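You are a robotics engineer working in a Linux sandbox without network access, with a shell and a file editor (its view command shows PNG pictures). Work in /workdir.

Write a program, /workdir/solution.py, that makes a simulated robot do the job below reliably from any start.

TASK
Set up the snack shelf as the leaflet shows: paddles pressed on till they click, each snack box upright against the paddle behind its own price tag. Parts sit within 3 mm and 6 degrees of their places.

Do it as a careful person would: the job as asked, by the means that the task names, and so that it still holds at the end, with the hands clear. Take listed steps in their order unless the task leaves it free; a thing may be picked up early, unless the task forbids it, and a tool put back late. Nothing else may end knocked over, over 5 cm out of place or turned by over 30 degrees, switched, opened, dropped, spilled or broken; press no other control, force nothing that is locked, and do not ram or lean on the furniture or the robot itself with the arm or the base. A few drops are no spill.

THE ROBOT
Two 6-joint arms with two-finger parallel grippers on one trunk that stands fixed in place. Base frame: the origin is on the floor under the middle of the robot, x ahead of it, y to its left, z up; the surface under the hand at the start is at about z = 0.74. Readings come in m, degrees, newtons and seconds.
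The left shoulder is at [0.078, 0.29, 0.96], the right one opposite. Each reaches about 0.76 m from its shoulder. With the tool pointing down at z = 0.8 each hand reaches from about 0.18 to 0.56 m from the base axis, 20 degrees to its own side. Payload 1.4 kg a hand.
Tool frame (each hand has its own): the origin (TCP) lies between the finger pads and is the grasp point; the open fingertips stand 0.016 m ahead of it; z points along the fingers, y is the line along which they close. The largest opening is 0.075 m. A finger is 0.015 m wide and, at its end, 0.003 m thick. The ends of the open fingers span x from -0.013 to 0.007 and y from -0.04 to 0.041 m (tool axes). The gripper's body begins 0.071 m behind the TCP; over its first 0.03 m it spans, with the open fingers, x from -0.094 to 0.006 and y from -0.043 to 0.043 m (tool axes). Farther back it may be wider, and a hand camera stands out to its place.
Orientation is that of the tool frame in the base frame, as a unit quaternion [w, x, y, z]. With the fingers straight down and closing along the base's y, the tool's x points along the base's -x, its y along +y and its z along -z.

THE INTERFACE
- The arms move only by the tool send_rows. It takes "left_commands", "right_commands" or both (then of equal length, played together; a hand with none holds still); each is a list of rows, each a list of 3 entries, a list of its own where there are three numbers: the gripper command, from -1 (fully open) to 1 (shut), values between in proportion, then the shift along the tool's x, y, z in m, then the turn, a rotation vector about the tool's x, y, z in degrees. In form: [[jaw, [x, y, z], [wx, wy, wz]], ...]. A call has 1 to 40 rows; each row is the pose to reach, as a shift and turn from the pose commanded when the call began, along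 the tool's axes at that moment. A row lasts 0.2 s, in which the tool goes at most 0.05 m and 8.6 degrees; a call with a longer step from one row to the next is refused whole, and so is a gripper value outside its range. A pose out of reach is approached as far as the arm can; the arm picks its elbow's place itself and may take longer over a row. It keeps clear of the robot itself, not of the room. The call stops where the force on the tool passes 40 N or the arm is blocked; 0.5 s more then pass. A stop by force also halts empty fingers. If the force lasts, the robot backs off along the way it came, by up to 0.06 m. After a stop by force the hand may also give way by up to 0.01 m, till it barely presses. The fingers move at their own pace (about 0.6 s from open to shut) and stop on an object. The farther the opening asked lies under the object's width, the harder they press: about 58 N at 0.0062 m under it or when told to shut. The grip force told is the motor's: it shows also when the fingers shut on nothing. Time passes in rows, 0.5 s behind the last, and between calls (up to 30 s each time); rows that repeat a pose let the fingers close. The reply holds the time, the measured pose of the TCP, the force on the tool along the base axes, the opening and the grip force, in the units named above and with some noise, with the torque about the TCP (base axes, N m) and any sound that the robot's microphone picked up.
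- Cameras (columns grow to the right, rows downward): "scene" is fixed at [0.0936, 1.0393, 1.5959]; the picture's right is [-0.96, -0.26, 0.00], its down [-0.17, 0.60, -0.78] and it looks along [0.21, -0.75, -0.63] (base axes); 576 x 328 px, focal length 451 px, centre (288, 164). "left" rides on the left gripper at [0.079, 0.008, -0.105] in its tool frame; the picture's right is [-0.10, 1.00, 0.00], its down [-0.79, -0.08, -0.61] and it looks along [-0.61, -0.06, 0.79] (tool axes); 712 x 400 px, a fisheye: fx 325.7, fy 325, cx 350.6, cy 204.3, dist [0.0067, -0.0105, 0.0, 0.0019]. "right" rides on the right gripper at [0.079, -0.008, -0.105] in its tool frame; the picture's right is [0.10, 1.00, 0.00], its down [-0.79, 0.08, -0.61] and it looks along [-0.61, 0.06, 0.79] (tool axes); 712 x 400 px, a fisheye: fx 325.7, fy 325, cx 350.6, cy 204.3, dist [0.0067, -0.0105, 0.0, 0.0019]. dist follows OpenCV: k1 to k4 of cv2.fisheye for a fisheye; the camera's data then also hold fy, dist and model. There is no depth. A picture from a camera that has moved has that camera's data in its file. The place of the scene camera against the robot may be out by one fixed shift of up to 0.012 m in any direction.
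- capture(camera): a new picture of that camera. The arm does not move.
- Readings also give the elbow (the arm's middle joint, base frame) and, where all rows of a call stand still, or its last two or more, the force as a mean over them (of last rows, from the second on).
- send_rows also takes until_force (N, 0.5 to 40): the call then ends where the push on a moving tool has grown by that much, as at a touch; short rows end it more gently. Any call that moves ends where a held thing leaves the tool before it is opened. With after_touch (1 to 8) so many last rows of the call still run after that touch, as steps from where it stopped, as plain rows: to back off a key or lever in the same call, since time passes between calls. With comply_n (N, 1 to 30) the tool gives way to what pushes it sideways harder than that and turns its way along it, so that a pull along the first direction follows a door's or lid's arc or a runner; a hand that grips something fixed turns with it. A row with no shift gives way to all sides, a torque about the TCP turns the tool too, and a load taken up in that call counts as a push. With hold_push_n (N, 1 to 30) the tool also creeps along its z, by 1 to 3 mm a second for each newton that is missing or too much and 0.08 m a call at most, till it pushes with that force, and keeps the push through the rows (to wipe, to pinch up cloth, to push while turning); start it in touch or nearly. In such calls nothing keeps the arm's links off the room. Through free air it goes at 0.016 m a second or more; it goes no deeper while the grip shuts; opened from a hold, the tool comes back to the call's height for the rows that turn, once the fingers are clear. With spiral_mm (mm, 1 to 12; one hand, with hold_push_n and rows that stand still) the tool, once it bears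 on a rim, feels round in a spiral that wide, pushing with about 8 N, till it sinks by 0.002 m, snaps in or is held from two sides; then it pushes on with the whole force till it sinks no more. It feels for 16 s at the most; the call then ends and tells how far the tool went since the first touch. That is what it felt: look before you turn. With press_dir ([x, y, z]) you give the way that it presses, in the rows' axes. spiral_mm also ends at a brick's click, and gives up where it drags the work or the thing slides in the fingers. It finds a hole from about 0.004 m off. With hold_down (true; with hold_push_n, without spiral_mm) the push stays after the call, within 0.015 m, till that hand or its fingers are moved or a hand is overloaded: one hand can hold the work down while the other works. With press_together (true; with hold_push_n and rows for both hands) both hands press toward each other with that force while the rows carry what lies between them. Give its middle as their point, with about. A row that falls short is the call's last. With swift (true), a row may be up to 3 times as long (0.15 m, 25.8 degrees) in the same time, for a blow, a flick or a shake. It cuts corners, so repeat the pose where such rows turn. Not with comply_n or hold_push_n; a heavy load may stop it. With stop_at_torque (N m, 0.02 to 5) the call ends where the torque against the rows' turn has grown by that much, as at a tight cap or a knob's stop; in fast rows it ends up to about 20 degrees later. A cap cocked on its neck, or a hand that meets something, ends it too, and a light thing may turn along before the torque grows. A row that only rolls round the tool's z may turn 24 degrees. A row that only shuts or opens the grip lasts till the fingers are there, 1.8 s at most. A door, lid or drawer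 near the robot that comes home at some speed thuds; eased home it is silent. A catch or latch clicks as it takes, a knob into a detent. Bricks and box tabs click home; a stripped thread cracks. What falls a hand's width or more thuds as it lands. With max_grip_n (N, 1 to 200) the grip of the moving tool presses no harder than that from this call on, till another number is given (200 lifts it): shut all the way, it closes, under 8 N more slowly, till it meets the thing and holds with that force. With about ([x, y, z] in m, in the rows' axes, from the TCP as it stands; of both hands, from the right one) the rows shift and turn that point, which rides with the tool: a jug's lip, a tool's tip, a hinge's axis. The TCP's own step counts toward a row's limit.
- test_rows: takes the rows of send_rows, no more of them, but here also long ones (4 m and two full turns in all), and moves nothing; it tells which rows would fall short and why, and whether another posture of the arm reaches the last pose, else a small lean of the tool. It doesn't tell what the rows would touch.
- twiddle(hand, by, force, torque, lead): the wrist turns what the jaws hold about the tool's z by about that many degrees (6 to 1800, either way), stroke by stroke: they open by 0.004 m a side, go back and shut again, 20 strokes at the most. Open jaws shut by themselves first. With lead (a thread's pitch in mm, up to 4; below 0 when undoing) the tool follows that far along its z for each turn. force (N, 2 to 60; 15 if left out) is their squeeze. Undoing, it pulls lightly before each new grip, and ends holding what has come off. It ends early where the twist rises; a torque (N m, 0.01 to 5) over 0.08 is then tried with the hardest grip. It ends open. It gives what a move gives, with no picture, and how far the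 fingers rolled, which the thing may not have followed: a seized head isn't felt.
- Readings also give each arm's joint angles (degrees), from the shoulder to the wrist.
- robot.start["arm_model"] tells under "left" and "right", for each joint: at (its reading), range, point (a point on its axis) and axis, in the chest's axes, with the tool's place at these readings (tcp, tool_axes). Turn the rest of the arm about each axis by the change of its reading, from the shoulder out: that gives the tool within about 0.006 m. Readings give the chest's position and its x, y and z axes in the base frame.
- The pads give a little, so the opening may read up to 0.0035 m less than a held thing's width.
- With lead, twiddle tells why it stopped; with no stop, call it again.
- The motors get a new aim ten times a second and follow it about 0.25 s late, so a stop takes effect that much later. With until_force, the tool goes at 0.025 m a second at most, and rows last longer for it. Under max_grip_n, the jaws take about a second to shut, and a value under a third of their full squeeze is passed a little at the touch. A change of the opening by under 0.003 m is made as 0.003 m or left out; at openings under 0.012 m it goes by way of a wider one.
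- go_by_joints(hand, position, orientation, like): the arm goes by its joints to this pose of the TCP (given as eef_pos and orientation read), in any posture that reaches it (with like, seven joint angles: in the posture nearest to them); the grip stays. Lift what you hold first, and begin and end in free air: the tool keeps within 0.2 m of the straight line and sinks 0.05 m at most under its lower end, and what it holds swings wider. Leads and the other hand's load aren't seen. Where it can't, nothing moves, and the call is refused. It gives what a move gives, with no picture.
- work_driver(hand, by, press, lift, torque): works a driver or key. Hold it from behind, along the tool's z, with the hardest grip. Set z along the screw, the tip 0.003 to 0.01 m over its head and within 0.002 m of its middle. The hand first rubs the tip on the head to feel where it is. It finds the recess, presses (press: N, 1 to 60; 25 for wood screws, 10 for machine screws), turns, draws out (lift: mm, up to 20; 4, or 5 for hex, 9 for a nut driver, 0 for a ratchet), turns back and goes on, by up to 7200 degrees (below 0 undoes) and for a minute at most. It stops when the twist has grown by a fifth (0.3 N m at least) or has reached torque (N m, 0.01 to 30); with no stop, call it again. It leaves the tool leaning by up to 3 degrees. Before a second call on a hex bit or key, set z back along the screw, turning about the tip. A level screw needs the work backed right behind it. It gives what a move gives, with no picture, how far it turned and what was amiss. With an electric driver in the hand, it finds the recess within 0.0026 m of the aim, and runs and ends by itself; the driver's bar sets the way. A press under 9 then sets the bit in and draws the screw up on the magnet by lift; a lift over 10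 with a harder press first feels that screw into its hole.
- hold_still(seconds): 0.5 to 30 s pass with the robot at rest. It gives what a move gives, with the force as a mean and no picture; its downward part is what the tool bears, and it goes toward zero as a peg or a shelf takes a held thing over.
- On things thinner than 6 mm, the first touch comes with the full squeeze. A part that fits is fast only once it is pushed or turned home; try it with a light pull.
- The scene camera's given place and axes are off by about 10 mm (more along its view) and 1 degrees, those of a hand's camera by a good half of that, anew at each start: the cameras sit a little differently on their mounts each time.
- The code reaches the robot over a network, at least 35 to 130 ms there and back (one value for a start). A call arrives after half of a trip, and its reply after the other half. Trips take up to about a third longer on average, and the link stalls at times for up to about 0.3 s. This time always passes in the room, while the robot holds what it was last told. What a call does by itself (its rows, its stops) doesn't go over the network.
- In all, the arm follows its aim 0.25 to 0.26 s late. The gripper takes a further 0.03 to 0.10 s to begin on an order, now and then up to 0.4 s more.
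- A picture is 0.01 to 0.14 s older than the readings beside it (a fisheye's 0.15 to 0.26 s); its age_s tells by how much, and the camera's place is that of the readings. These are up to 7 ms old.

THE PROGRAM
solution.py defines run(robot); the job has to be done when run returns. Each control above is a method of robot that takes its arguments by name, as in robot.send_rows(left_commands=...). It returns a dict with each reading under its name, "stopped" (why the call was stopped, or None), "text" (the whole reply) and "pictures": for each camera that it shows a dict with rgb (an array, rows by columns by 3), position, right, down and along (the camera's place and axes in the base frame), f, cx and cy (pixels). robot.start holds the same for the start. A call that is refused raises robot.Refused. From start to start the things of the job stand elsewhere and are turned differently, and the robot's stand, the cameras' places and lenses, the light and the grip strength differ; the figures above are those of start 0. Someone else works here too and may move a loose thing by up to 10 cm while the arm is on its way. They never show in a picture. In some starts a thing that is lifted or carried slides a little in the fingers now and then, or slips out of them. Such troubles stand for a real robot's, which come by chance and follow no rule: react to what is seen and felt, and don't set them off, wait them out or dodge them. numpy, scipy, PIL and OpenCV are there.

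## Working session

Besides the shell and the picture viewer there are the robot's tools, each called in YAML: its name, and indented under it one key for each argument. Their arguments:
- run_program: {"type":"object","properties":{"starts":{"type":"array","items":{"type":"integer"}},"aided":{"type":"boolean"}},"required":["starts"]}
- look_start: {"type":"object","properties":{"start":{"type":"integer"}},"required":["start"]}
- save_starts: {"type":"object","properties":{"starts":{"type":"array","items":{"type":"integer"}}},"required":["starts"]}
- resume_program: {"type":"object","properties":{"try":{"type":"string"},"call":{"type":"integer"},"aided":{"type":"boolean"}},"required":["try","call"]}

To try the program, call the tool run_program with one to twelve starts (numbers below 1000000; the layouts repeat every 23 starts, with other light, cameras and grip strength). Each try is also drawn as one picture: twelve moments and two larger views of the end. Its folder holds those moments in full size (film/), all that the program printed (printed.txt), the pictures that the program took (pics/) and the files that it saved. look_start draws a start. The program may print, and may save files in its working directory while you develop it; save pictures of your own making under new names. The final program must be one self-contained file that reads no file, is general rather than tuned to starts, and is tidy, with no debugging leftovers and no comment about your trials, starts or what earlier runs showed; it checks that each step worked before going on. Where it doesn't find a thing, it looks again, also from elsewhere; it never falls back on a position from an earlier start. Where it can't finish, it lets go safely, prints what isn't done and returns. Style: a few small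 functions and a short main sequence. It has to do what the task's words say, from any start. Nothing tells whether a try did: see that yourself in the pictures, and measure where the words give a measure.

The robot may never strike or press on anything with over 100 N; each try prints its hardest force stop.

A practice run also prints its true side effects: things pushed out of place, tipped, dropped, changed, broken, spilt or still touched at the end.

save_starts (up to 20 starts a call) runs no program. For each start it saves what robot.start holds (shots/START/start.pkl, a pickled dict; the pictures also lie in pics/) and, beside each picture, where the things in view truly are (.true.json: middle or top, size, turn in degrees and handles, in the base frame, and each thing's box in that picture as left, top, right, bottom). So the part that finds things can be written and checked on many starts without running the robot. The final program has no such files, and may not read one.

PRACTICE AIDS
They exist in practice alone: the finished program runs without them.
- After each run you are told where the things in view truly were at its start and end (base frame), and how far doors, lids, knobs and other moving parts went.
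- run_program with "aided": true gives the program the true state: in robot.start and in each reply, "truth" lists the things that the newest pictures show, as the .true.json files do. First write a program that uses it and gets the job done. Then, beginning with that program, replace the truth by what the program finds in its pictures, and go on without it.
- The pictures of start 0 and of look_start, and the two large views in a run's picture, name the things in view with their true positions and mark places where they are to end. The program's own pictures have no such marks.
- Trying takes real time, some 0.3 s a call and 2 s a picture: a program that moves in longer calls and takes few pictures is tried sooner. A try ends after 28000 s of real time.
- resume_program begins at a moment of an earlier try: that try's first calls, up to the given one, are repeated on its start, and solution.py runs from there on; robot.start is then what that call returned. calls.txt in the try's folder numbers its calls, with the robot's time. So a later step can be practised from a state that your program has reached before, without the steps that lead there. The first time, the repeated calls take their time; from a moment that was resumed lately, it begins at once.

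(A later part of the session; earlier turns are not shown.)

```bash
cd /workdir; cat src/c_see.py src/d_world.py
```

```text
# ---------------------------------------------------------------- pictures

class Picture:
    """A hand camera's picture, with the arm's readings at that moment."""

    def __init__(self, arm, shot, close_up=False):
        self.arm, self.q, self.aim, self.gap, self.close_up = arm, arm.q, arm.aim, arm.gap, close_up
        self.focal, self.centre = np.array([shot['f'], shot['fy']]), np.array([shot['cx'], shot['cy']])
        self.dist, self.rgb = shot['dist'], shot['rgb']
        self.forget()

    def forget(self):
        rows, columns = np.indices(self.rgb.shape[:2])
        self.frame = np.hypot(columns - self.centre[0], rows - self.centre[1]) < 337
        self.frame[:4] = self.frame[-4:] = False
        self.maps, self.free = {}, self.frame & self.beside_hand()

    def camera(self, change=None):
        return self.arm.pose(change, self) @ self.arm.mount(change)

    def project(self, points):
        radius = np.hypot(points[..., 0], points[..., 1]) + 1e-9
        angle = np.arctan2(radius, points[..., 2])
        bent = angle * np.polyval([*self.dist[::-1], 1], angle * angle)
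        return points[..., :2] * (bent / radius)[..., None] * self.focal + self.centre

    def beside_hand(self):
        half, view = self.gap / 2, inv(self.arm.mount())
        parts = [[(7, 0, 16), (7, 3, 16), (-3, 0, 16), (7, 0, -20), (7, 10.5, -20), (-35, 0, -20)],
                 [(7, 0, -20), (7, 10.5, -20), (-35, 0, -20), (7, 0, -57), (7, 25, -57), (-80, 0, -57)],
                 grid((-90, 8), (-half, 25), (-55, -72))]
        return self.outside([carry(view, (np.array(part) + [0, half, 0]) * [1, side, 1]) for part in parts for side in (-1, 1)])

    def outside(self, hulls):
        """The pixels beside the convex bodies with these corners, given in the camera's frame."""
        mask = np.ones(self.rgb.shape[:2], np.uint8)
        for corners in hulls:
            dense = np.linspace(corners[:, None], corners[None], 5).reshape(-1, 3)
            if (dense[:, 2] > 0).any():
                cv2.fillConvexPoly(mask, cv2.convexHull(self.project(dense[dense[:, 2] > 0]).astype(np.int32)), 0)
        return cv2.erode(mask, np.ones((7, 7))) > 0

    def cached(self, key, make):
        if key not in self.maps:
            self.maps[key] = make()
        return self.maps[key]

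    def smooth(self):
        return self.cached('smooth', lambda: cv2.GaussianBlur(self.rgb.astype(np.float32), (0, 0), .6))

    def edges(self, blur):
        """Edge strength and direction (as a doubled angle), spread over blur pixels."""
        def sharp():
            image = np.log(cv2.GaussianBlur(self.rgb.astype(np.float32), (0, 0), 1) + 25)
            x, y = cv2.Sobel(image, -1, 1, 0, scale=1 / 8), cv2.Sobel(image, -1, 0, 1, scale=1 / 8)
            xx, yy, xy = (x * x).mean(2), (y * y).mean(2), (x * y).mean(2)
            size = np.maximum(np.sqrt(xx + yy) - .004, 0)
            return np.dstack([xx - yy, 2 * xy]) * (size / (size + .015) / (xx + yy + 1e-9) * self.free)[..., None]
        return self.cached(('edges', blur), lambda: (cv2.GaussianBlur(self.cached('sharp', sharp), (0, 0), blur)
                                                     * max(1, blur / 1.5)).astype(np.float16))

    def colours(self):
        """For each pixel and each colour of the job, how well it fits, from 0 to 255."""
        def make():
            red, green, blue = np.moveaxis(np.log(cv2.GaussianBlur(self.smooth(), (0, 0), .7) + 12) - self.arm.table_colour, -1, 0)
            light, warm, leafy = (red + green + blue) / 3, red - blue, green - (red + blue) / 2
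            hue, vivid = np.degrees(np.arctan2(leafy, warm)), np.hypot(warm, 3 * leafy)
            bare, pale = ramp(warm + .03 * light, .08, .02) * ramp(vivid, .3, .15), light + 2.2 * (warm - .12)
            glare = np.maximum(ramp(self.smooth()[..., 2], 246, 253), bare * ramp(self.smooth()[..., 0], 248, 254))
            bare, plain = bare * (1 - glare), (1 - bare) * (1 - glare) * ramp(vivid, .48, .34)
            fits = [0 * light, bare, glare, ramp(light, .3, -2.2), ramp(light, -2.2, .3), plain * ramp(light, -.4, -1.1),
                    plain * ramp(light, -1.4, -.8) * ramp(pale, .3, -.05), plain * ramp(pale, -.7, 0),
                    ramp(vivid, .22, .36) * ramp(vivid, .9, .7) * ramp(abs(hue - 5), 10, 4),
                    ramp(vivid, .6, 1.5) * ramp(abs(hue - 4), 14, 7), ramp(vivid, .4, 1.1) * ramp(abs(hue - 16), 10, 5),
                    ramp(vivid, .2, .9) * ramp(abs(hue + 18), 18, 8), ramp(vivid, .3, .9) * ramp(abs(hue - 55), 42, 28)]
            return (np.dstack(fits) * 255).astype(np.uint8)
        return self.cached('colours', make)

    def at(self, pixels):
        height, width = self.free.shape
        pixels = np.rint(pixels).astype(int)
        return pixels[..., 1].clip(0, height - 1), pixels[..., 0].clip(0, width - 1)

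    def tint(self, pixels, colour, lenient=False):
        """How well the pixels fit the colour; if lenient, glare may pass for white."""
        where = self.at(pixels)
        return self.colours()[(*where, colour)] / 255 + lenient * (colour == WHITE) * self.colours()[(*where, GLARE)] / 255

    def lines(self, M, points, along, out):
        """Pixels of edge points, the outward normals there, and the pixels per mm of edge."""
        pixels, ahead, aside = [self.project(carry(M, p)) for p in (points, points + .1 * along, points + .1 * out)]
        normal = unit(ahead - pixels)[..., ::-1] * [-1, 1]
        return pixels, normal * np.sign(((aside - pixels) * normal).sum(-1, keepdims=True)), norm(ahead - pixels, axis=-1) * 10

    def response(self, pixels, normal, colour, blur):
        """How much the picture looks like the edges drawn at these pixels."""
        field, x, y = self.edges(blur)[self.at(pixels)], normal[..., 0], normal[..., 1]
        inner, outer = self.tint(pixels - (blur + .5) * normal, colour, True), self.tint(pixels + (blur + .5) * normal, colour)
        return field[..., 0] * (x * x - y * y) + field[..., 1] * 2 * x * y + np.clip(inner - outer, -.4, .6)

    def nearest_edges(self, pixels, normal, colour, reverse, spread):
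        """Offset to the nearest fitting edge along each normal, and its strength; reverse weighs those of reversed colours."""
        offsets = np.arange(-int(5 * spread + 5), int(5 * spread + 5) + 1) / 2
        probes = pixels[:, None] + normal[:, None] * offsets[:, None]
        rows = [(probes + normal[:, None, ::-1] * [k, -k]).astype(np.float32) for k in (-1.5, 0, 1.5)]
        profile = sum(cv2.remap(self.smooth(), row, None, cv2.INTER_CUBIC) for row in rows) / 3
        slope = np.sqrt(((profile[:, 2:] - profile[:, :-2]) ** 2).mean(-1))
        fitting = self.tint(probes[:, :-4], colour[:, None], True) - self.tint(probes[:, 4:], colour[:, None]) > -.02
        a, b, c, offsets = slope[:, :-2], slope[:, 1:-1], slope[:, 2:], offsets[2:-2]
        strength = np.maximum(b - 1.5, 0) * (b >= a) * (b > c)
        strength *= np.where(fitting, 1, reverse[:, None]) / (strength + 4)
        best = np.arange(len(b)), (strength * np.exp(-.5 * (offsets / spread) ** 2)).argmax(1)
        a, b, c = a[best], b[best], c[best]
        return offsets[best[1]] + .25 * (a - c) / np.minimum(a - 2 * b + c, -1e-6) * (strength[best] > 0), strength[best]


def hidden(points, eye, solids):
    """Which points lie behind one of the solids (pairs of pose and boxes), seen from eye."""
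    views = inv(np.array([pose for pose, boxes in solids for _ in boxes]))
    boxes = np.concatenate([boxes for _, boxes in solids])[:, None]
    start = carry(views, points)
    rate = 1 / (carry(views, eye[None]) - start + 1e-9)
    a, b = (boxes[..., 0] + .3 - start) * rate, (boxes[..., 1] - .3 - start) * rate
    enter, leave = np.minimum(a, b).max(-1), np.maximum(a, b).min(-1)
    return ((enter < leave) & (leave > 0) & (enter < 1)).any(0)


class Fit:
    """Fits a shape's pose in the camera's frame to the edges of a picture, from a guess and its covariance."""

    def __init__(self, picture, shape, guess, doubt, others, seed):
        self.picture, self.shape, self.guess, self.doubt, self.others = picture, shape, guess, doubt, others
        self.pose, self.support, self.amount, self.dazzled, self.spread, self.surprise = guess, 0, 0, 0, 0, 0
        if self.choose_points():
            self.spread = np.sqrt(np.median(((self.slopes() @ doubt) * self.slopes()).sum(1)))
            if self.spread > 1:
                self.pose = guess @ pose_of(self.scatter(np.random.default_rng(seed)))
            if self.choose_points():
                self.polish()

    def choose_points(self):
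        picture, shape, eye = self.picture, self.shape, inv(self.pose)[:3, 3]
        points, out, weight, colour = shape.outline(eye)
        pixels, _, scale = picture.lines(self.pose, points, shape.along, out)
        before_hand = (carry(picture.arm.mount() @ self.pose, points)[:, 0] > 10) & picture.frame[picture.at(pixels)]
        seen = np.flatnonzero((weight > 0) & (picture.free[picture.at(pixels)] | before_hand))
        if len(seen):
            seen = seen[~hidden(carry(self.pose, shape.points[seen]), np.zeros(3), [(self.pose, shape.boxes)] + self.others)]
        self.seen, self.edge, self.colour = seen, (points[seen], shape.along[seen], out[seen]), colour[seen]
        self.weight = (weight * np.minimum(1, scale / 1.6))[seen]
        return self.weight.sum() > 8

    def slopes(self):
        """How far each edge point moves along its normal, for each component of a step."""
        pixels, normal, _ = self.picture.lines(self.pose, *self.edge)
        moved = self.picture.project(carry(self.pose @ pose_of(np.eye(6) * .01), self.edge[0]))
        return ((moved - pixels) * normal).sum(-1).T * 100

    def scatter(self, rng):
        """The best step among ever closer random trials."""
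        mean, scatter = np.zeros(6), self.doubt * 2
        few = rng.permutation(len(self.seen))[:150]
        _, normal, _ = self.picture.lines(self.pose, *[part[few] for part in self.edge])
        for blur in np.repeat([b for b in (8, 4, 2, 1) if b < 1.1 * self.spread], 3):
            steps = rng.multivariate_normal(mean, scatter, 250)
            pixels = self.picture.project(carry(self.guess @ pose_of(steps), self.edge[0][few]))
            merit = self.picture.response(pixels, normal, self.colour[few], blur) @ self.weight[few]
            merit -= .3 * (steps @ inv(self.doubt) * steps).sum(1)
            best = steps[np.argsort(-merit)[:25]]
            mean, scatter = best.mean(0), np.cov(best.T) * 1.3 + scatter * .12
        return mean

    def polish(self):
        reverse = .4 * (self.shape.crease[self.seen] >= 0) * self.picture.close_up
        for spread in 2, 1.5, 1, 1:
            pixels, normal, _ = self.picture.lines(self.pose, *self.edge)
            offset, strength = self.picture.nearest_edges(pixels, normal, self.colour, reverse, spread)
            slopes, so_far, step = self.slopes(), step_of(inv(self.guess) @ self.pose), np.zeros(6)
            for _ in range(4):
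                weight = self.weight * strength / (1 + ((offset - slopes @ step) / (.7 * spread)) ** 2) ** 2
                self.sureness, pull = slopes.T @ (slopes * weight[:, None]), slopes.T @ (weight * offset)
                step = np.linalg.solve(self.sureness + inv(self.doubt), pull - inv(self.doubt) @ so_far)
            self.pose, self.pull = self.pose @ pose_of(step), pull - self.sureness @ step
        self.matched = (strength > .1) & (abs(offset - slopes @ step) < 1)
        self.amount = self.weight.sum()
        self.support = self.weight @ self.matched / self.amount
        self.dazzled = self.weight @ (~self.matched & (self.picture.smooth()[self.picture.at(pixels)].min(-1) > 243))
        self.surprise = np.sqrt((so_far + step) @ inv(self.doubt) @ (so_far + step))

    def share(self):
        """How much of the outline is there, leaving out what glare hides; with little to see, the guess stands."""
        return (self.support * self.amount + 6) / (self.amount - self.dazzled + 6)


# ---------------------------------------------------------------- where things are

# An arm's errors: joint offsets, their drift, sag under gravity, give under the motors' push, base shift, camera mount.
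OFFSET, DRIFT, SAG, GIVE, BASE, MOUNT = np.split(np.arange(31), [6, 12, 16, 22, 25])
USUAL = np.r_[np.zeros(12), 0, -.2, 1.4, 1, -.4, -.1, -.1, -.1, -.1, -.1, np.zeros(9)]
WANDER = np.array([.12, .15, .15, .2, .2, .2])
SPREAD = np.r_[2, 2.5, 2.5, 3, 3, 3, WANDER, .1, .15, .5, .8, [.12] * 6, 4, 4, 2, 5, 5, 9, .7, .7, .7]
ON_TABLE = np.array([1, 1, 0, 0, 0, 1])
MODEL_ERROR = np.diag([.15, .15, .15, .1, .1, .1]) ** 2


class World:
    """One Kalman filter over both arms' errors and the poses of all things."""

    def __init__(self):
        self.members, self.doubt = [], np.zeros((0, 0))

    @property
    def things(self):
        return [member for member in self.members if isinstance(member, Thing) and member.located()]

    def enrol(self, member, spread):
        member.slots = len(self.doubt) + np.arange(len(spread))
        self.members.append(member)
        self.doubt = np.pad(self.doubt, (0, len(spread)))
        self.unsettle(member.slots, np.diag(spread) ** 2)

    def unsettle(self, slots, doubt):
        self.doubt[slots] = self.doubt[:, slots] = 0
        self.doubt[np.ix_(slots, slots)] = doubt

    def state(self):
        return self.doubt.copy(), [(member, dict(vars(member))) for member in self.members]

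    def restore(self, state):
        self.doubt = state[0].copy()
        for member, values in state[1]:
            vars(member).update(values)

    def fade(self, slots, kept, spread):
        self.doubt[slots] *= kept[:, None]
        self.doubt[:, slots] *= kept
        self.doubt[slots, slots] += (1 - kept ** 2) * spread ** 2

    def view(self, picture, thing):
        """The thing in the camera's frame, and how that changes with the filter's state."""
        slots = np.unique(np.r_[picture.arm.slots, thing.chain()])
        change = np.vstack([np.zeros(len(self.doubt)), np.eye(len(self.doubt))[slots] * .01])
        poses = inv(picture.camera(change)) @ thing.pose(change)
        slopes = np.zeros((6, len(self.doubt)))
        slopes[:, slots] = step_of(inv(poses[0]) @ poses[1:]).T * 100
        return poses[0], slopes

    def solids(self, frame, but):
        return [(frame @ thing.pose(), thing.shape.boxes) for thing in self.things if thing is not but]

    def fit(self, picture, thing, tries=1):
        guess, slopes = self.view(picture, thing)
        doubt, others, fits = slopes @ self.doubt @ slopes.T + MODEL_ERROR, self.solids(inv(picture.camera()), thing), []
        while not fits or len(fits) < tries and fits[-1].spread > 2 and fits[-1].support < .85:
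            fits.append(Fit(picture, thing.shape, guess, doubt, others, len(fits)))
        return max(fits, key=lambda fit: fit.support)

    def learn(self, picture, thing, fit):
        soften = inv(np.eye(6) + fit.sureness @ MODEL_ERROR)
        sureness, pull, done = soften @ fit.sureness, soften @ fit.pull, np.zeros(len(self.doubt))
        for _ in range(2):
            now, slopes = self.view(picture, thing)
            gain = self.doubt @ slopes.T @ inv(np.eye(6) + sureness @ slopes @ self.doubt @ slopes.T)
            change = gain @ (pull - sureness @ (step_of(inv(fit.pose) @ now) - slopes @ done))
            for member in self.members:
                member.shift((change - done)[member.slots])
            done = change
        self.doubt -= gain @ sureness @ slopes @ self.doubt
        self.doubt = (self.doubt + self.doubt.T) / 2

    def measure(self, picture, thing, least=.55, tries=3):
        """Corrects the estimates by what the picture shows of the thing, if the fit is good."""
        fit = self.fit(picture, thing, tries)
        fit.good = fit.support > least and fit.surprise < 6
        if fit.good:
            self.learn(picture, thing, fit)
        return fit


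class Thing:
    """A shape at a pose that is kept relative to its bearer: the table (None), another thing or an arm."""

    def __init__(self, world, kind, bearer=None):
        self.world, self.kind, self.shape, self.local, self.bearer = world, kind, kind.shape, np.eye(4), bearer
        self.known, self.latched, self.passing, self.planned = False, False, False, None
        world.enrol(self, np.zeros(6))

    def located(self):
        return self.known and (not isinstance(self.bearer, Thing) or self.bearer.located())

    def pose(self, change=None):
        local = self.local if change is None else self.local @ pose_of(change[..., self.slots])
        return local if self.bearer is None else self.bearer.pose(change) @ local

    def chain(self):
        return self.slots if self.bearer is None else np.r_[self.slots, self.bearer.chain()]

    def shift(self, step):
        self.local = self.local @ pose_of(step)

    def slip(self):
        """How far it sits in the hand from the grip that was planned."""
        return norm(step_of(self.local @ self.planned))

    def put(self, bearer, local, spread):
        """Starts the estimate anew."""
        self.bearer, self.local = bearer, local
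        self.world.unsettle(self.slots, 0)
        self.loosen(spread)

    def loosen(self, spread):
        """Adds doubt along the bearer's axes: about the TCP when in a hand, else about the thing's own origin."""
        axes = inv(self.local) @ (np.eye(4) if isinstance(self.bearer, Linkage) else move(*self.local[:3, 3]))
        slopes = step_of(axes @ pose_of(np.eye(6) * .01) @ inv(axes)).T * 100 * spread
        self.world.doubt[np.ix_(self.slots, self.slots)] += slopes @ slopes.T


class Linkage:
    """An arm's readings and what is known of their errors."""

    def __init__(self, world, name, start):
        self.world, self.name, self.side, self.errors = world, name, SIDE[name], USUAL.copy()
        world.enrol(self, SPREAD)
        self.read(start)
        self.aim, self.table_colour = self.q, None
        shot = start['pictures'][name]
        camera = move(*np.array(shot['position']) * 1000 - [0, 0, TABLE])
        camera[:3, :3] = Rotation.from_matrix(np.c_[shot['right'], shot['down'], shot['along']]).as_matrix()
        self.bracket = inv(forward(self.side, self.q)) @ camera

    def read(self, reply):
        """Takes the joint angles, sharpened by the finer reading of the tool's pose."""
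        tool = move(*np.array(reply[self.name + '_eef_pos']) * 1000 - [0, 0, TABLE])
        tool[:3, :3] = Rotation.from_quat(np.roll(reply[self.name + '_orientation'], -1)).as_matrix()
        q, trust = np.delete(reply[self.name + '_joint angles'], 2), np.repeat([.3, .6], 3)
        back = inv(forward(self.side, q))
        slopes = step_of(back @ forward(self.side, q + np.eye(6) * .01)) * 100 * trust
        self.q = q + np.linalg.solve(slopes @ slopes.T + np.eye(6), slopes @ (trust * step_of(back @ tool)))
        self.gap = reply[self.name + '_finger_gap'] * 1000

    def misreading(self, q, errors):
        """What to add to joint readings to get the true angles."""
        upper, fore, dip = np.radians(np.moveaxis(np.cumsum(q[..., 1:4], -1), -1, 0))
        wrist = 1.6 * np.sin(dip)
        elbow = wrist + 5.2 * np.sin(fore - .24)
        loads = np.stack([elbow + 8.6 * np.sin(upper), elbow, wrist, .5 * np.cos(dip) * -np.cos(np.radians(q[..., 4]))], -1)
        return errors[..., OFFSET] + errors[..., DRIFT] + (errors[..., SAG] * loads) @ np.eye(6)[1:5]

    def pose(self, change=None, moment=None):
        """The tool's true pose, now or at the moment of a picture."""
        moment, errors = moment or self, self.errors + (0 if change is None else change[..., self.slots])
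        q = moment.q + self.misreading(moment.q, errors) + errors[..., GIVE] * np.clip(moment.aim - moment.q, -2, 2)
        return move(*np.moveaxis(errors[..., BASE], -1, 0)) @ forward(self.side, q)

    def poses_at(self, q):
        return move(*self.errors[BASE]) @ forward(self.side, q + self.misreading(q, self.errors))

    def joints_for(self, tool):
        """The readings at which the tool truly has this pose."""
        true = backward(self.side, move(*-self.errors[BASE]) @ tool)
        rough = true - self.misreading(true - self.errors[OFFSET], self.errors)
        return true - self.misreading(rough, self.errors)

    def mount(self, change=None):
        return self.bracket @ pose_of(self.errors[MOUNT] + (0 if change is None else change[..., self.slots[MOUNT]]))

    def chain(self):
        return self.slots

    def shift(self, step):
        self.errors = self.errors + step

    def drift(self, moved):
        kept = np.full(6, np.exp(-norm(moved) / 30))
        self.errors = self.errors.copy()
        self.errors[DRIFT] *= kept
        self.world.fade(self.slots[DRIFT], kept, WANDER)


def finger_shape(gap):
    outer = [(7, 3.8, 9.2), (6.9, 5.2, 1.2), (7, 7.6, -12.7), (7, 11, -20.8), (6.8, 16.6, -33.8), (6.7, 21.3, -44.8)]
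    inner = [(-2.6, 0, 14.5), (-16.3, .3, 2.2), (-29.5, 1.1, -13.8), (-46.8, 2.3, -32.8)]
    edges = []
    for (line, out), side in itertools.product([(outer, 1), (inner, -1)], (-1, 1)):
        line = (np.array(line) + [0, gap / 2, 0]) * [1, side, 1]
        edges += [(a, b, (0, side * out, 0), (1, 0, 0), (DARK, -1, 0)) for a, b in zip(line, line[1:])]
    return Shape([(0, 0, 0, 0, 0, 0)], edges, spacing=1.2)


def calibrate_camera(world, pictures):
    """Finds the table's colour, and the camera's place from the fingers, which stand out in the pictures' mean."""
    table, seen = grid(range(220, 560, 10), range(-400, 401, 10), [0]), []
    for picture in pictures:
        where = picture.at(picture.project(carry(inv(picture.camera()), table)))
        seen += list(picture.smooth()[where][picture.free[where]])
    seen = np.log(np.array(seen) + 12)
    pictures[0].arm.table_colour = seen[np.argsort(seen[:, 0] - seen[:, 2])[len(seen) // 20:len(seen) // 2]].mean(0)
    mean = copy.copy(pictures[-1])
    mean.rgb, mean.maps = np.mean([picture.rgb for picture in pictures], 0), {}
    mean.free = np.ones_like(mean.free)
    fingers = Thing(world, Kind('fingers', finger_shape(mean.gap), []), mean.arm)
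    world.measure(mean, fingers, .45)
```

```bash
cd /workdir; cat src/e_find.py src/f_arm.py
```

```text
# ---------------------------------------------------------------- finding things

CELL = 4
XS, YS = np.arange(140, 880, CELL), np.arange(-720, 780, CELL)
CELLS = grid(XS, YS, [0])


class Chart:
    """What some pictures show over the table's cells, apart from the things that are known already."""

    def __init__(self, pictures, known=()):
        self.views = []
        for picture in pictures:
            view = inv(picture.camera())
            hulls = [corners for thing in known for corners in carry(view @ thing.pose(), thing.shape.corners)]
            self.views.append((picture, view, picture.free & picture.outside(hulls)))

    def sights(self, points):
        """For each picture, the pixels of the points and how well it shows them."""
        for picture, view, open_ in self.views:
            local = carry(view, points)
            where = picture.at(picture.project(local))
            yield picture, where, open_[where] * ramp(norm(local, axis=-1), 620, 280)

    def evidence(self, height, colour):
        """For each cell, how far the pictures speak for that colour at that height, from -1 to 1."""
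        total, weights = 0, .5
        for picture, where, weight in self.sights(CELLS + [0, 0, height]):
            fits = picture.colours()
            total, weights = total + weight * (fits[(*where, colour)] / 255 - fits[(*where, BARE)] / 255), weights + weight
        return (total / weights).reshape(len(XS), len(YS)).astype(np.float32)

    def ridges(self, height):
        """For each cell, the level edge that the pictures agree on at that height: its strength, and its direction doubled."""
        total, weights = 0, .5
        for (picture, where, weight), (_, view, _) in zip(self.sights(CELLS + [0, 0, height]), self.views):
            pixels = picture.project(carry(view, CELLS + [0, 0, height])).reshape(len(XS), len(YS), 2) @ [1, 1j]
            field = picture.edges(3)[where].astype(np.float32) @ [1, 1j]
            x, y = [(slope.ravel() * np.sqrt(field).conj()).real for slope in np.gradient(pixels)]
            total, weights = total - weight * abs(field) * (x + 1j * y) ** 2 / (x * x + y * y + 1e-9), weights + weight
        return (total / weights).reshape(len(XS), len(YS))

    def table(self):
        """The cells within the outline of the bare table."""
        bare = self.evidence(0, GLARE) - 2 * self.evidence(0, NONE) > .45
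        bare = cv2.morphologyEx(bare.astype(np.uint8), cv2.MORPH_OPEN, np.ones((5, 5)))
        patches = sorted(cv2.findContours(bare, cv2.RETR_EXTERNAL, cv2.CHAIN_APPROX_SIMPLE)[0], key=cv2.contourArea)
        large = [patch for patch in patches if cv2.contourArea(patch) > .2 * cv2.contourArea(patches[-1])]
        return cv2.dilate(cv2.fillConvexPoly(0 * bare, cv2.convexHull(np.vstack(large)), 1), np.ones((7, 7))) if large else 1

    def best_pictures(self, thing):
        points = carry(thing.pose(), thing.shape.points[::5])
        shown = [(weight.mean(), picture) for picture, _, weight in self.sights(points)]
        return [picture for weight, picture in sorted(shown, key=lambda pair: -pair[0]) if weight > .08]

    def candidates(self, kind, rest, levels, count):
        """The likeliest poses by its colours and its top edges, each with its merit."""
        reach = int(norm(carry(rest, kind.shape.corners)[..., :2], axis=-1).max() + 14) // CELL
        patch, yaws = grid(*[np.arange(-reach, reach + 1) * CELL] * 2, [0]), np.arange(0, 360 / len(kind.turns), 10)
        merit = np.zeros((len(yaws), len(XS), len(YS)), np.float32)
        for height, colour in levels.items():
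            evidence = self.evidence(height, colour)
            evidence -= cv2.morphologyEx(evidence.clip(0), cv2.MORPH_OPEN, np.ones([reach * 8 // 5] * 2))  # patches too large
            for k, yaw in enumerate(yaws):
                depth = depth_in(carry(inv(turn(2, yaw) @ rest), patch + [0, 0, height]), kind.shape.boxes).max(1)
                inside, around = ramp(depth, -3, 0), (depth < -6) & (depth > -14)
                kernel = (inside / inside.sum() - .5 * around / around.sum()).reshape(2 * reach + 1, -1)
                merit[k] += cv2.filter2D(evidence, -1, kernel, borderType=cv2.BORDER_CONSTANT) / len(levels)
        points, along = carry(rest, kind.shape.points), kind.shape.along @ rest[:3, :3].T
        top = (points[:, 2] > points[:, 2].max() - .5) & (abs(along[:, 2]) < .1)
        ridges = self.ridges(points[:, 2].max())
        for k, yaw in enumerate(yaws):
            kernel, spin = np.zeros((2 * reach + 1,) * 2, complex), np.exp(1j * np.radians(yaw))
            cells = np.rint(carry(turn(2, yaw), points[top])[:, :2] / CELL).astype(int) + reach
            np.add.at(kernel, tuple(cells.T), (spin * (along[top] @ [1, 1j, 0])) ** 2 / top.sum())
            merit[k] += .4 * sum(cv2.filter2D(part(ridges), -1, part(kernel), borderType=cv2.BORDER_CONSTANT) for part in (np.real, np.imag))
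        merit *= np.maximum(self.table(), .4 * (kind is LEAFLET))
        untried, apart = merit.copy(), max(5, reach // 4)
        for _ in range(count):
            k, i, j = np.unravel_index(untried.argmax(), merit.shape)
            if merit[k, i, j] > .15:
                yield flat(XS[i], YS[j], yaws[k]) @ rest, merit[k, i, j]
            untried[np.arange(k - 3, k + 4) % len(yaws), max(i - apart, 0):i + apart + 1, max(j - apart, 0):j + apart + 1] = 0
            untried[:, max(i - 20, 0):i + 21, max(j - 20, 0):j + 21] *= .9


def confirm(world, thing, chart, tries, benefit=0.):
    """Fits the thing to its best pictures; tells how much of its outline they bear out."""
    matched, amount = 11 * benefit, 11
    for picture in chart.best_pictures(thing)[:4]:
        picture.arm.drift(30)
        fit = world.measure(picture, thing, .75 if thing.kind is SHELF else .55, tries)
        matched, amount = matched + fit.support * fit.amount, amount + fit.amount - .6 * fit.dazzled
    return matched / amount


def try_pose(world, thing, pose, chart, tries):
    spread = 12 if thing.kind is SHELF else 6
    thing.known = True
    thing.put(None, pose, ON_TABLE * [spread, spread, 0, 0, 0, 7] + .1)
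    return confirm(world, thing, chart, tries)


def belong(*kinds):
    """Whether one of the two is a holder that the other stands in."""
    return {*kinds} in [{RACK, DIVIDER}] + [{BLOCK, tag} for tag in TAGS]


def overlaps(world, thing):
    points = carry(thing.pose(), thing.shape.points)
    others = [other for other in world.things if other is not thing and other.bearer is not thing and not belong(thing.kind, other.kind)]
    depths = [depth_in(carry(inv(other.pose()), points), other.shape.boxes).max(1) for other in others]
    return any((depth > 1.5).mean() > .08 or (depth > -2.5).mean() > .35 for depth in depths)


def find(world, things, pictures, effort):
    """Looks for things of one kind in the pictures and enters those that it finds in the world."""
    kind, state, trials = things[0].kind, world.state(), []
    chart = Chart(pictures, [thing for thing in world.things if not belong(kind, thing.kind)])
    guesses = [(thing.local, .5) for thing in things if thing.bearer is None and thing.local[0, 3]]
    for rest, levels in kind.rests:
        guesses += chart.candidates(kind, rest, levels, 3 * effort * (1 + len(things)))
    for pose, merit in guesses:
        support = try_pose(world, things[0], pose, chart, 1)
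        trials.append((support + .4 * merit, support, pose))
        log('   ',kind.name,things[0].pose()[:3,3],round(yaw_of(things[0].pose())),round(merit,2),round(support,2))
        world.restore(state)
    missing = list(things)
    for merit, support, pose in sorted(trials, key=lambda trial: -trial[0]):
        if missing and support > .55 and merit > .75:
            state = world.state()
            if try_pose(world, missing[0], pose, chart, 3) > (.72 if kind is SHELF else .62) and not overlaps(world, missing[0]):
                missing[0].note=(round(merit,2),round(support,2))  # DEV
                missing.pop(0)
            else:
                world.restore(state)
    return not missing


# ---------------------------------------------------------------- keeping clear

TRUNK = (-300, 162, -700, 700, 0, 188)


class Obstacles:
    """Upright columns round boxes; since they reach down to the table, what clears them also does so higher up."""

    def __init__(self, solids):
        frames, halves, tops = [], [], []
        for pose, boxes in solids:
            axis = pose[:3, abs(pose[2, :3]).argmin()]
            frame = flat(*pose[:2, 3], np.degrees(np.arctan2(axis[1], axis[0])))
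            for box in boxes:
                corners = carry(inv(frame) @ pose, grid(*box))
                low, high = corners.min(0), corners.max(0)
                frames.append(inv(frame @ move(*(low + high)[:2] / 2)))
                halves.append((high - low)[:2] / 2)
                tops.append(high[2])
        self.frames, self.halves, self.tops = np.array(frames), np.array(halves), np.array(tops)

    def distance(self, points, pick=slice(None)):
        frames = self.frames[pick]
        aside = abs(np.einsum('...j,kij->...ki', points[..., :2], frames[:, :2, :2], optimize=True) + frames[:, :2, 3]) - self.halves[pick]
        above = points[..., 2:] - self.tops[pick]
        return np.sqrt((np.maximum(aside, 0) ** 2).sum(-1) + np.maximum(above, 0) ** 2) + np.minimum(np.maximum(aside.max(-1), above), 0)

    def clearance(self, poses, balls):
        """The least distance of the balls from the columns and the table, for each pose."""
        points = carry(poses, balls[..., :3])
        middles = points.mean(-2)
        near = (self.distance(middles) < norm(points - middles[..., None, :], axis=-1).max() + 60).any(0)
        apart = self.distance(points, near).min(-1, initial=1000)
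        return (np.minimum(apart, points[..., 2]) - balls[..., 3]).min(-1)


def solids_round(arm, but):
    """All that the arm must keep clear of: the things, the trunk, and the other arm where it is parked."""
    parked = (0, 340, *sorted((-arm.side * 360, -arm.side * 700)), 0, 500)
    return arm.world.solids(np.eye(4), but) + [(np.eye(4), np.reshape([TRUNK, parked], (-1, 3, 2)))]


# ---------------------------------------------------------------- moving

# How far the aim has to lead a joint against its friction, when it turns down and when it turns up.
SLACK = np.array([[-.6, -2.1, -1.25, -1.1, -1, -.85], [.6, 1.35, .9, 1.05, 1.05, .85]])
PLAY = np.array([.22, .3, .35, .35, .4, .5])  # turning a joint back by less than this does more harm than good
RUN_UP = np.array([.6, .8, .9, .9, .9, .9])
STIFFNESS = np.radians([80, 80, 80, 10, 10, 10])  # N m for each degree of lead
BEND = np.array([0, -.49, 1, -.51, 0, 0])  # bends a stretched elbow and leaves the tool about where it is


class Missing(Exception):
    """A thing is not where it was thought to be."""


class Arm(Linkage):
    def __init__(self, robot, world, name):
        super().__init__(world, name, robot.start)
        self.robot, self.slack, self.opening, self.held, self.squeeze = robot, SLACK.copy(), 75, None, 200
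        self.way, self.reply, self.clicked, self.grasp = np.zeros(6), robot.start, False, 0

    def angles(self):
        """The joint readings less what the links give under the motors' push."""
        return self.q + self.errors[GIVE] * np.clip(self.aim - self.q, -2, 2)

    def relax(self):
        self.way = np.zeros(6)
        self.send([self.angles()] * 2)

    def take_in(self, reply):
        before, self.reply = self.q, reply
        self.clicked |= any(word in str(reply.get('heard')) for word in ('snap', 'click'))
        self.read(reply)
        self.drift(self.q - before)

    def resume(self):
        """Sets the commanded pose to the aim outright, which rows, being relative, cannot do."""
        self.aim = self.aim.clip(LOW, HIGH)
        tool = forward(self.side, self.aim)
        with contextlib.suppress(self.robot.Refused):
            self.take_in(self.robot.go_by_joints(
                hand=self.name, position=((tool[:3, 3] + [0, 0, TABLE]) / 1000).tolist(),
                orientation=np.roll(Rotation.from_matrix(tool[:3, :3]).as_quat(), 1).tolist(), like=np.insert(self.aim, 2, 0).tolist()))

    def send(self, aims):
        """Runs through these joint aims; tells whether it got to their end."""
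        rows = [self.aim]
        for aim in np.clip(aims, LOW, HIGH):
            poses = forward(self.side, np.linspace(rows[-1], aim, 9))
            steps = step_of(inv(poses[:-1]) @ poses[1:]) * 8
            count = int(max(norm(steps[:, :3], axis=1).max() / 46, norm(steps[:, 3:], axis=1).max() / 8)) + 1
            rows += list(np.linspace(rows[-1], aim, count + 1)[1:])
        for first in range(1, len(rows), 40):
            some = np.array(rows[first:first + 40])
            steps = step_of(inv(forward(self.side, self.aim)) @ forward(self.side, some))
            commands = [[1 - self.opening / 37.5, (step[:3] / 1000).tolist(), step[3:].tolist()] for step in steps]
            self.take_in(self.robot.send_rows(**{self.name + '_commands': commands}, max_grip_n=self.squeeze))
            self.aim = some[-1]
            if self.reply['stopped'] or 'out of reach' in self.reply['text']:
                self.way, self.aim = np.zeros(6), self.q
                for arm in self.world.members[:2]:
                    arm.resume()
                self.check_grip()
                return False
        return True

    def check_grip(self):
        if self.held and self.gap < self.grasp - 1:
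            self.grasp = 0
            self.set_fingers(0, self.squeeze)
            self.grasp = self.gap
            if self.gap < 1:
                part, self.held = self.held, None
                raise Missing(part)

    def follow(self, path, free=False, pace=.7):
        """Moves through these joint readings, leading each joint by its friction; in free air it learns that anew.

        The wrist lags more than the other joints, so it turns by only pace a row.
        """
        aims, run, start = [], np.zeros(6), self.angles()
        for end in [q for a, b in zip([start, *path], path) for q in np.linspace(a, b, int(abs(b - a)[3:5].max() / pace) + 2)[1:]]:
            way = np.where(abs(end - start) > PLAY, np.sign(end - start), self.way)
            lead = np.where(way > 0, self.slack[1], self.slack[0]) * abs(way)
            aims += [start + lead] * int((way != self.way).any()) + [end + lead]
            run, self.way = run * (way == self.way) + way * (end - start), way
            start = np.where(way * (end - start) > 0, end, start)
        done, miss = self.send(aims + aims[-1:]), self.angles() - end
        if done and free and abs(miss).max() < 1.2:
            share = np.where(self.way == [[-1], [1]], .4, .25) * (run > .8 * RUN_UP) * ((BEND == 0) | (end[2] > 50))
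            self.slack = (self.slack - share * miss.clip(-.6, .6)).clip(SLACK - .9, SLACK + .9)
        if done and free and abs(miss).max() > 1.8: log('EVENT miss', miss)  # DEV
        log('   moved', miss * 10, self.way, end[2], self.reply[self.name + '_wrist_force'])
        return done

    def joints_along(self, tools):
        """Joint readings for these poses; where the wrist is at a limit, the tool leans rather than miss the point."""
        leaning = self.poses_at(self.joints_for(tools).clip(LOW + 2, HIGH - [1.5, 1.5, 1.5, 4, 1.5, 1.5]))
        leaning[..., 3] = tools[..., 3]
        q = self.joints_for(leaning)
        return (q + np.maximum(30 - q[..., 2:3], 0) * BEND).clip(LOW + 2, HIGH - 1.5)

    def slide(self, tools, pace=12):
        """Moves on straight lines through these poses, by pace a row."""
        path = [self.pose()]
        for tool in tools:
            way = step_of(inv(path[-1]) @ tool)
            count = int(max(norm(way[:3]), norm(way[3:])) / pace) + 1
            path += list(path[-1] @ pose_of(np.linspace(0 * way, way, count + 1)[1:]))
        return self.follow(self.joints_along(np.array(path[1:])))

    def lift(self, height, pace=12):
        return self.slide([move(z=height) @ self.pose()], pace)

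    def room_at(self, tools):
        """Degrees to spare at these poses, by the readings and in truth."""
        q = self.joints_for(tools)
        return np.minimum(room(q), room(q + self.errors[OFFSET]) + 1)

    def bringing(self, pose):
        """The tool's pose at which the held part has this pose."""
        return pose @ inv(self.held.local)

    def balls(self):
        load = carry(self.held.local, self.held.shape.points[::6]) if self.held else np.zeros((0, 3))
        return np.vstack([hand_balls(self.side, max(self.gap, self.opening)), np.pad(load, ((0, 0), (0, 1)))])

    def travel(self, tool):
        """Goes up, across and down, on the lowest way that keeps well clear."""
        start, balls, obstacles, ways = self.pose(), self.balls(), Obstacles(solids_round(self, self.held)), []
        for extra in (-1000, 0, 25, 50, 80, 120, 170):
            top = max(start[2, 3], tool[2, 3]) + extra
            up, down = [self.joints_along(move(z=np.linspace(0, max(top - end[2, 3], 0), 5)) @ end) for end in (start, tool)]
            across = np.linspace(up[-1], down[-1], 30)
            clear = obstacles.clearance(self.poses_at(across), balls)
            wanted = np.minimum(22, np.minimum(clear[0] + norm(across - across[0], axis=1), clear[-1] + norm(across - across[-1], axis=1)) - 2)
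            rise, sink = [*up[1:], up[-1]] * int(top > start[2, 3]), [down[-1], *down[:0:-1]] * int(top > tool[2, 3])
            between = list(np.linspace(up[-1], down[-1], int(abs(down[-1] - up[-1])[2] / 10) + 2)[1:-1])
            ways.append((min(0, (clear - wanted).min()) - max(extra, 0) / 100, rise + between + sink + [down[0]]))
            if (clear > wanted).all():
                break
        *path, goal = [self.angles(), *max(ways, key=lambda way: way[0])[1]]
        back = path[-1] - goal
        easing = [goal + back * left / abs(back).max() for left in (2.5, .8) if abs(back).max() > 1.5 * left]
        return self.follow(path[1:] + easing + [goal], free=True, pace=np.inf)

    def settle(self, tool, onward):
        """Comes to the pose with every joint turning the way it will go on turning toward the next pose."""
        goal, then = self.joints_along(np.array([tool, onward]))
        way = np.where(abs(then - goal) > .2, np.sign(then - goal), 1)
        back = goal - way * np.maximum(abs(then - goal) * 9 / norm((onward - tool)[:3, 3]), RUN_UP)
        first = np.where(way * (self.angles() - back) > 0, np.minimum(way * back, way * self.angles() - PLAY - .05) * way, back)
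        rows = int(norm((tool - self.pose())[:3, 3]) / 12) + 2
        return self.follow([*np.linspace(self.angles(), first, rows)[1:], first, *np.linspace(first, goal, 4)[1:]], free=True)

    def lead_for(self, force):
        """The lead of the joints at which the held part's foot pushes with this force."""
        places = (self.poses_at(self.angles() + np.eye(7, 6, -1) * .01) @ self.held.local)[:, :3, 3]
        return np.degrees((places[1:] - places[0]) @ force) / 10 / STIFFNESS

    def guide(self, poses, forces):
        """Takes the held part through these poses, pushing with these forces where it meets something."""
        q = self.joints_along(self.bringing(np.array(poses)))
        return self.slide(self.poses_at(q + [self.lead_for(force) for force in forces]), 2.5)

    def press(self, force):
        """Pushes the held part straight down and eases off again; tells whether something clicked."""
        forces = [*np.linspace(3, force, 5), *[force] * 3, *np.linspace(force, 3, 5), 2, 2]
        self.way = np.zeros(6)
        self.send(self.angles() + np.outer(forces, self.lead_for([0, 0, -1])))
        return self.clicked

    def set_fingers(self, opening, squeeze=200):
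        self.opening, self.squeeze = opening, squeeze
        self.send([self.aim] * 3)

    def look(self, close_up=False):
        return Picture(self, self.robot.capture(camera=self.name)['pictures'][self.name], close_up)
```

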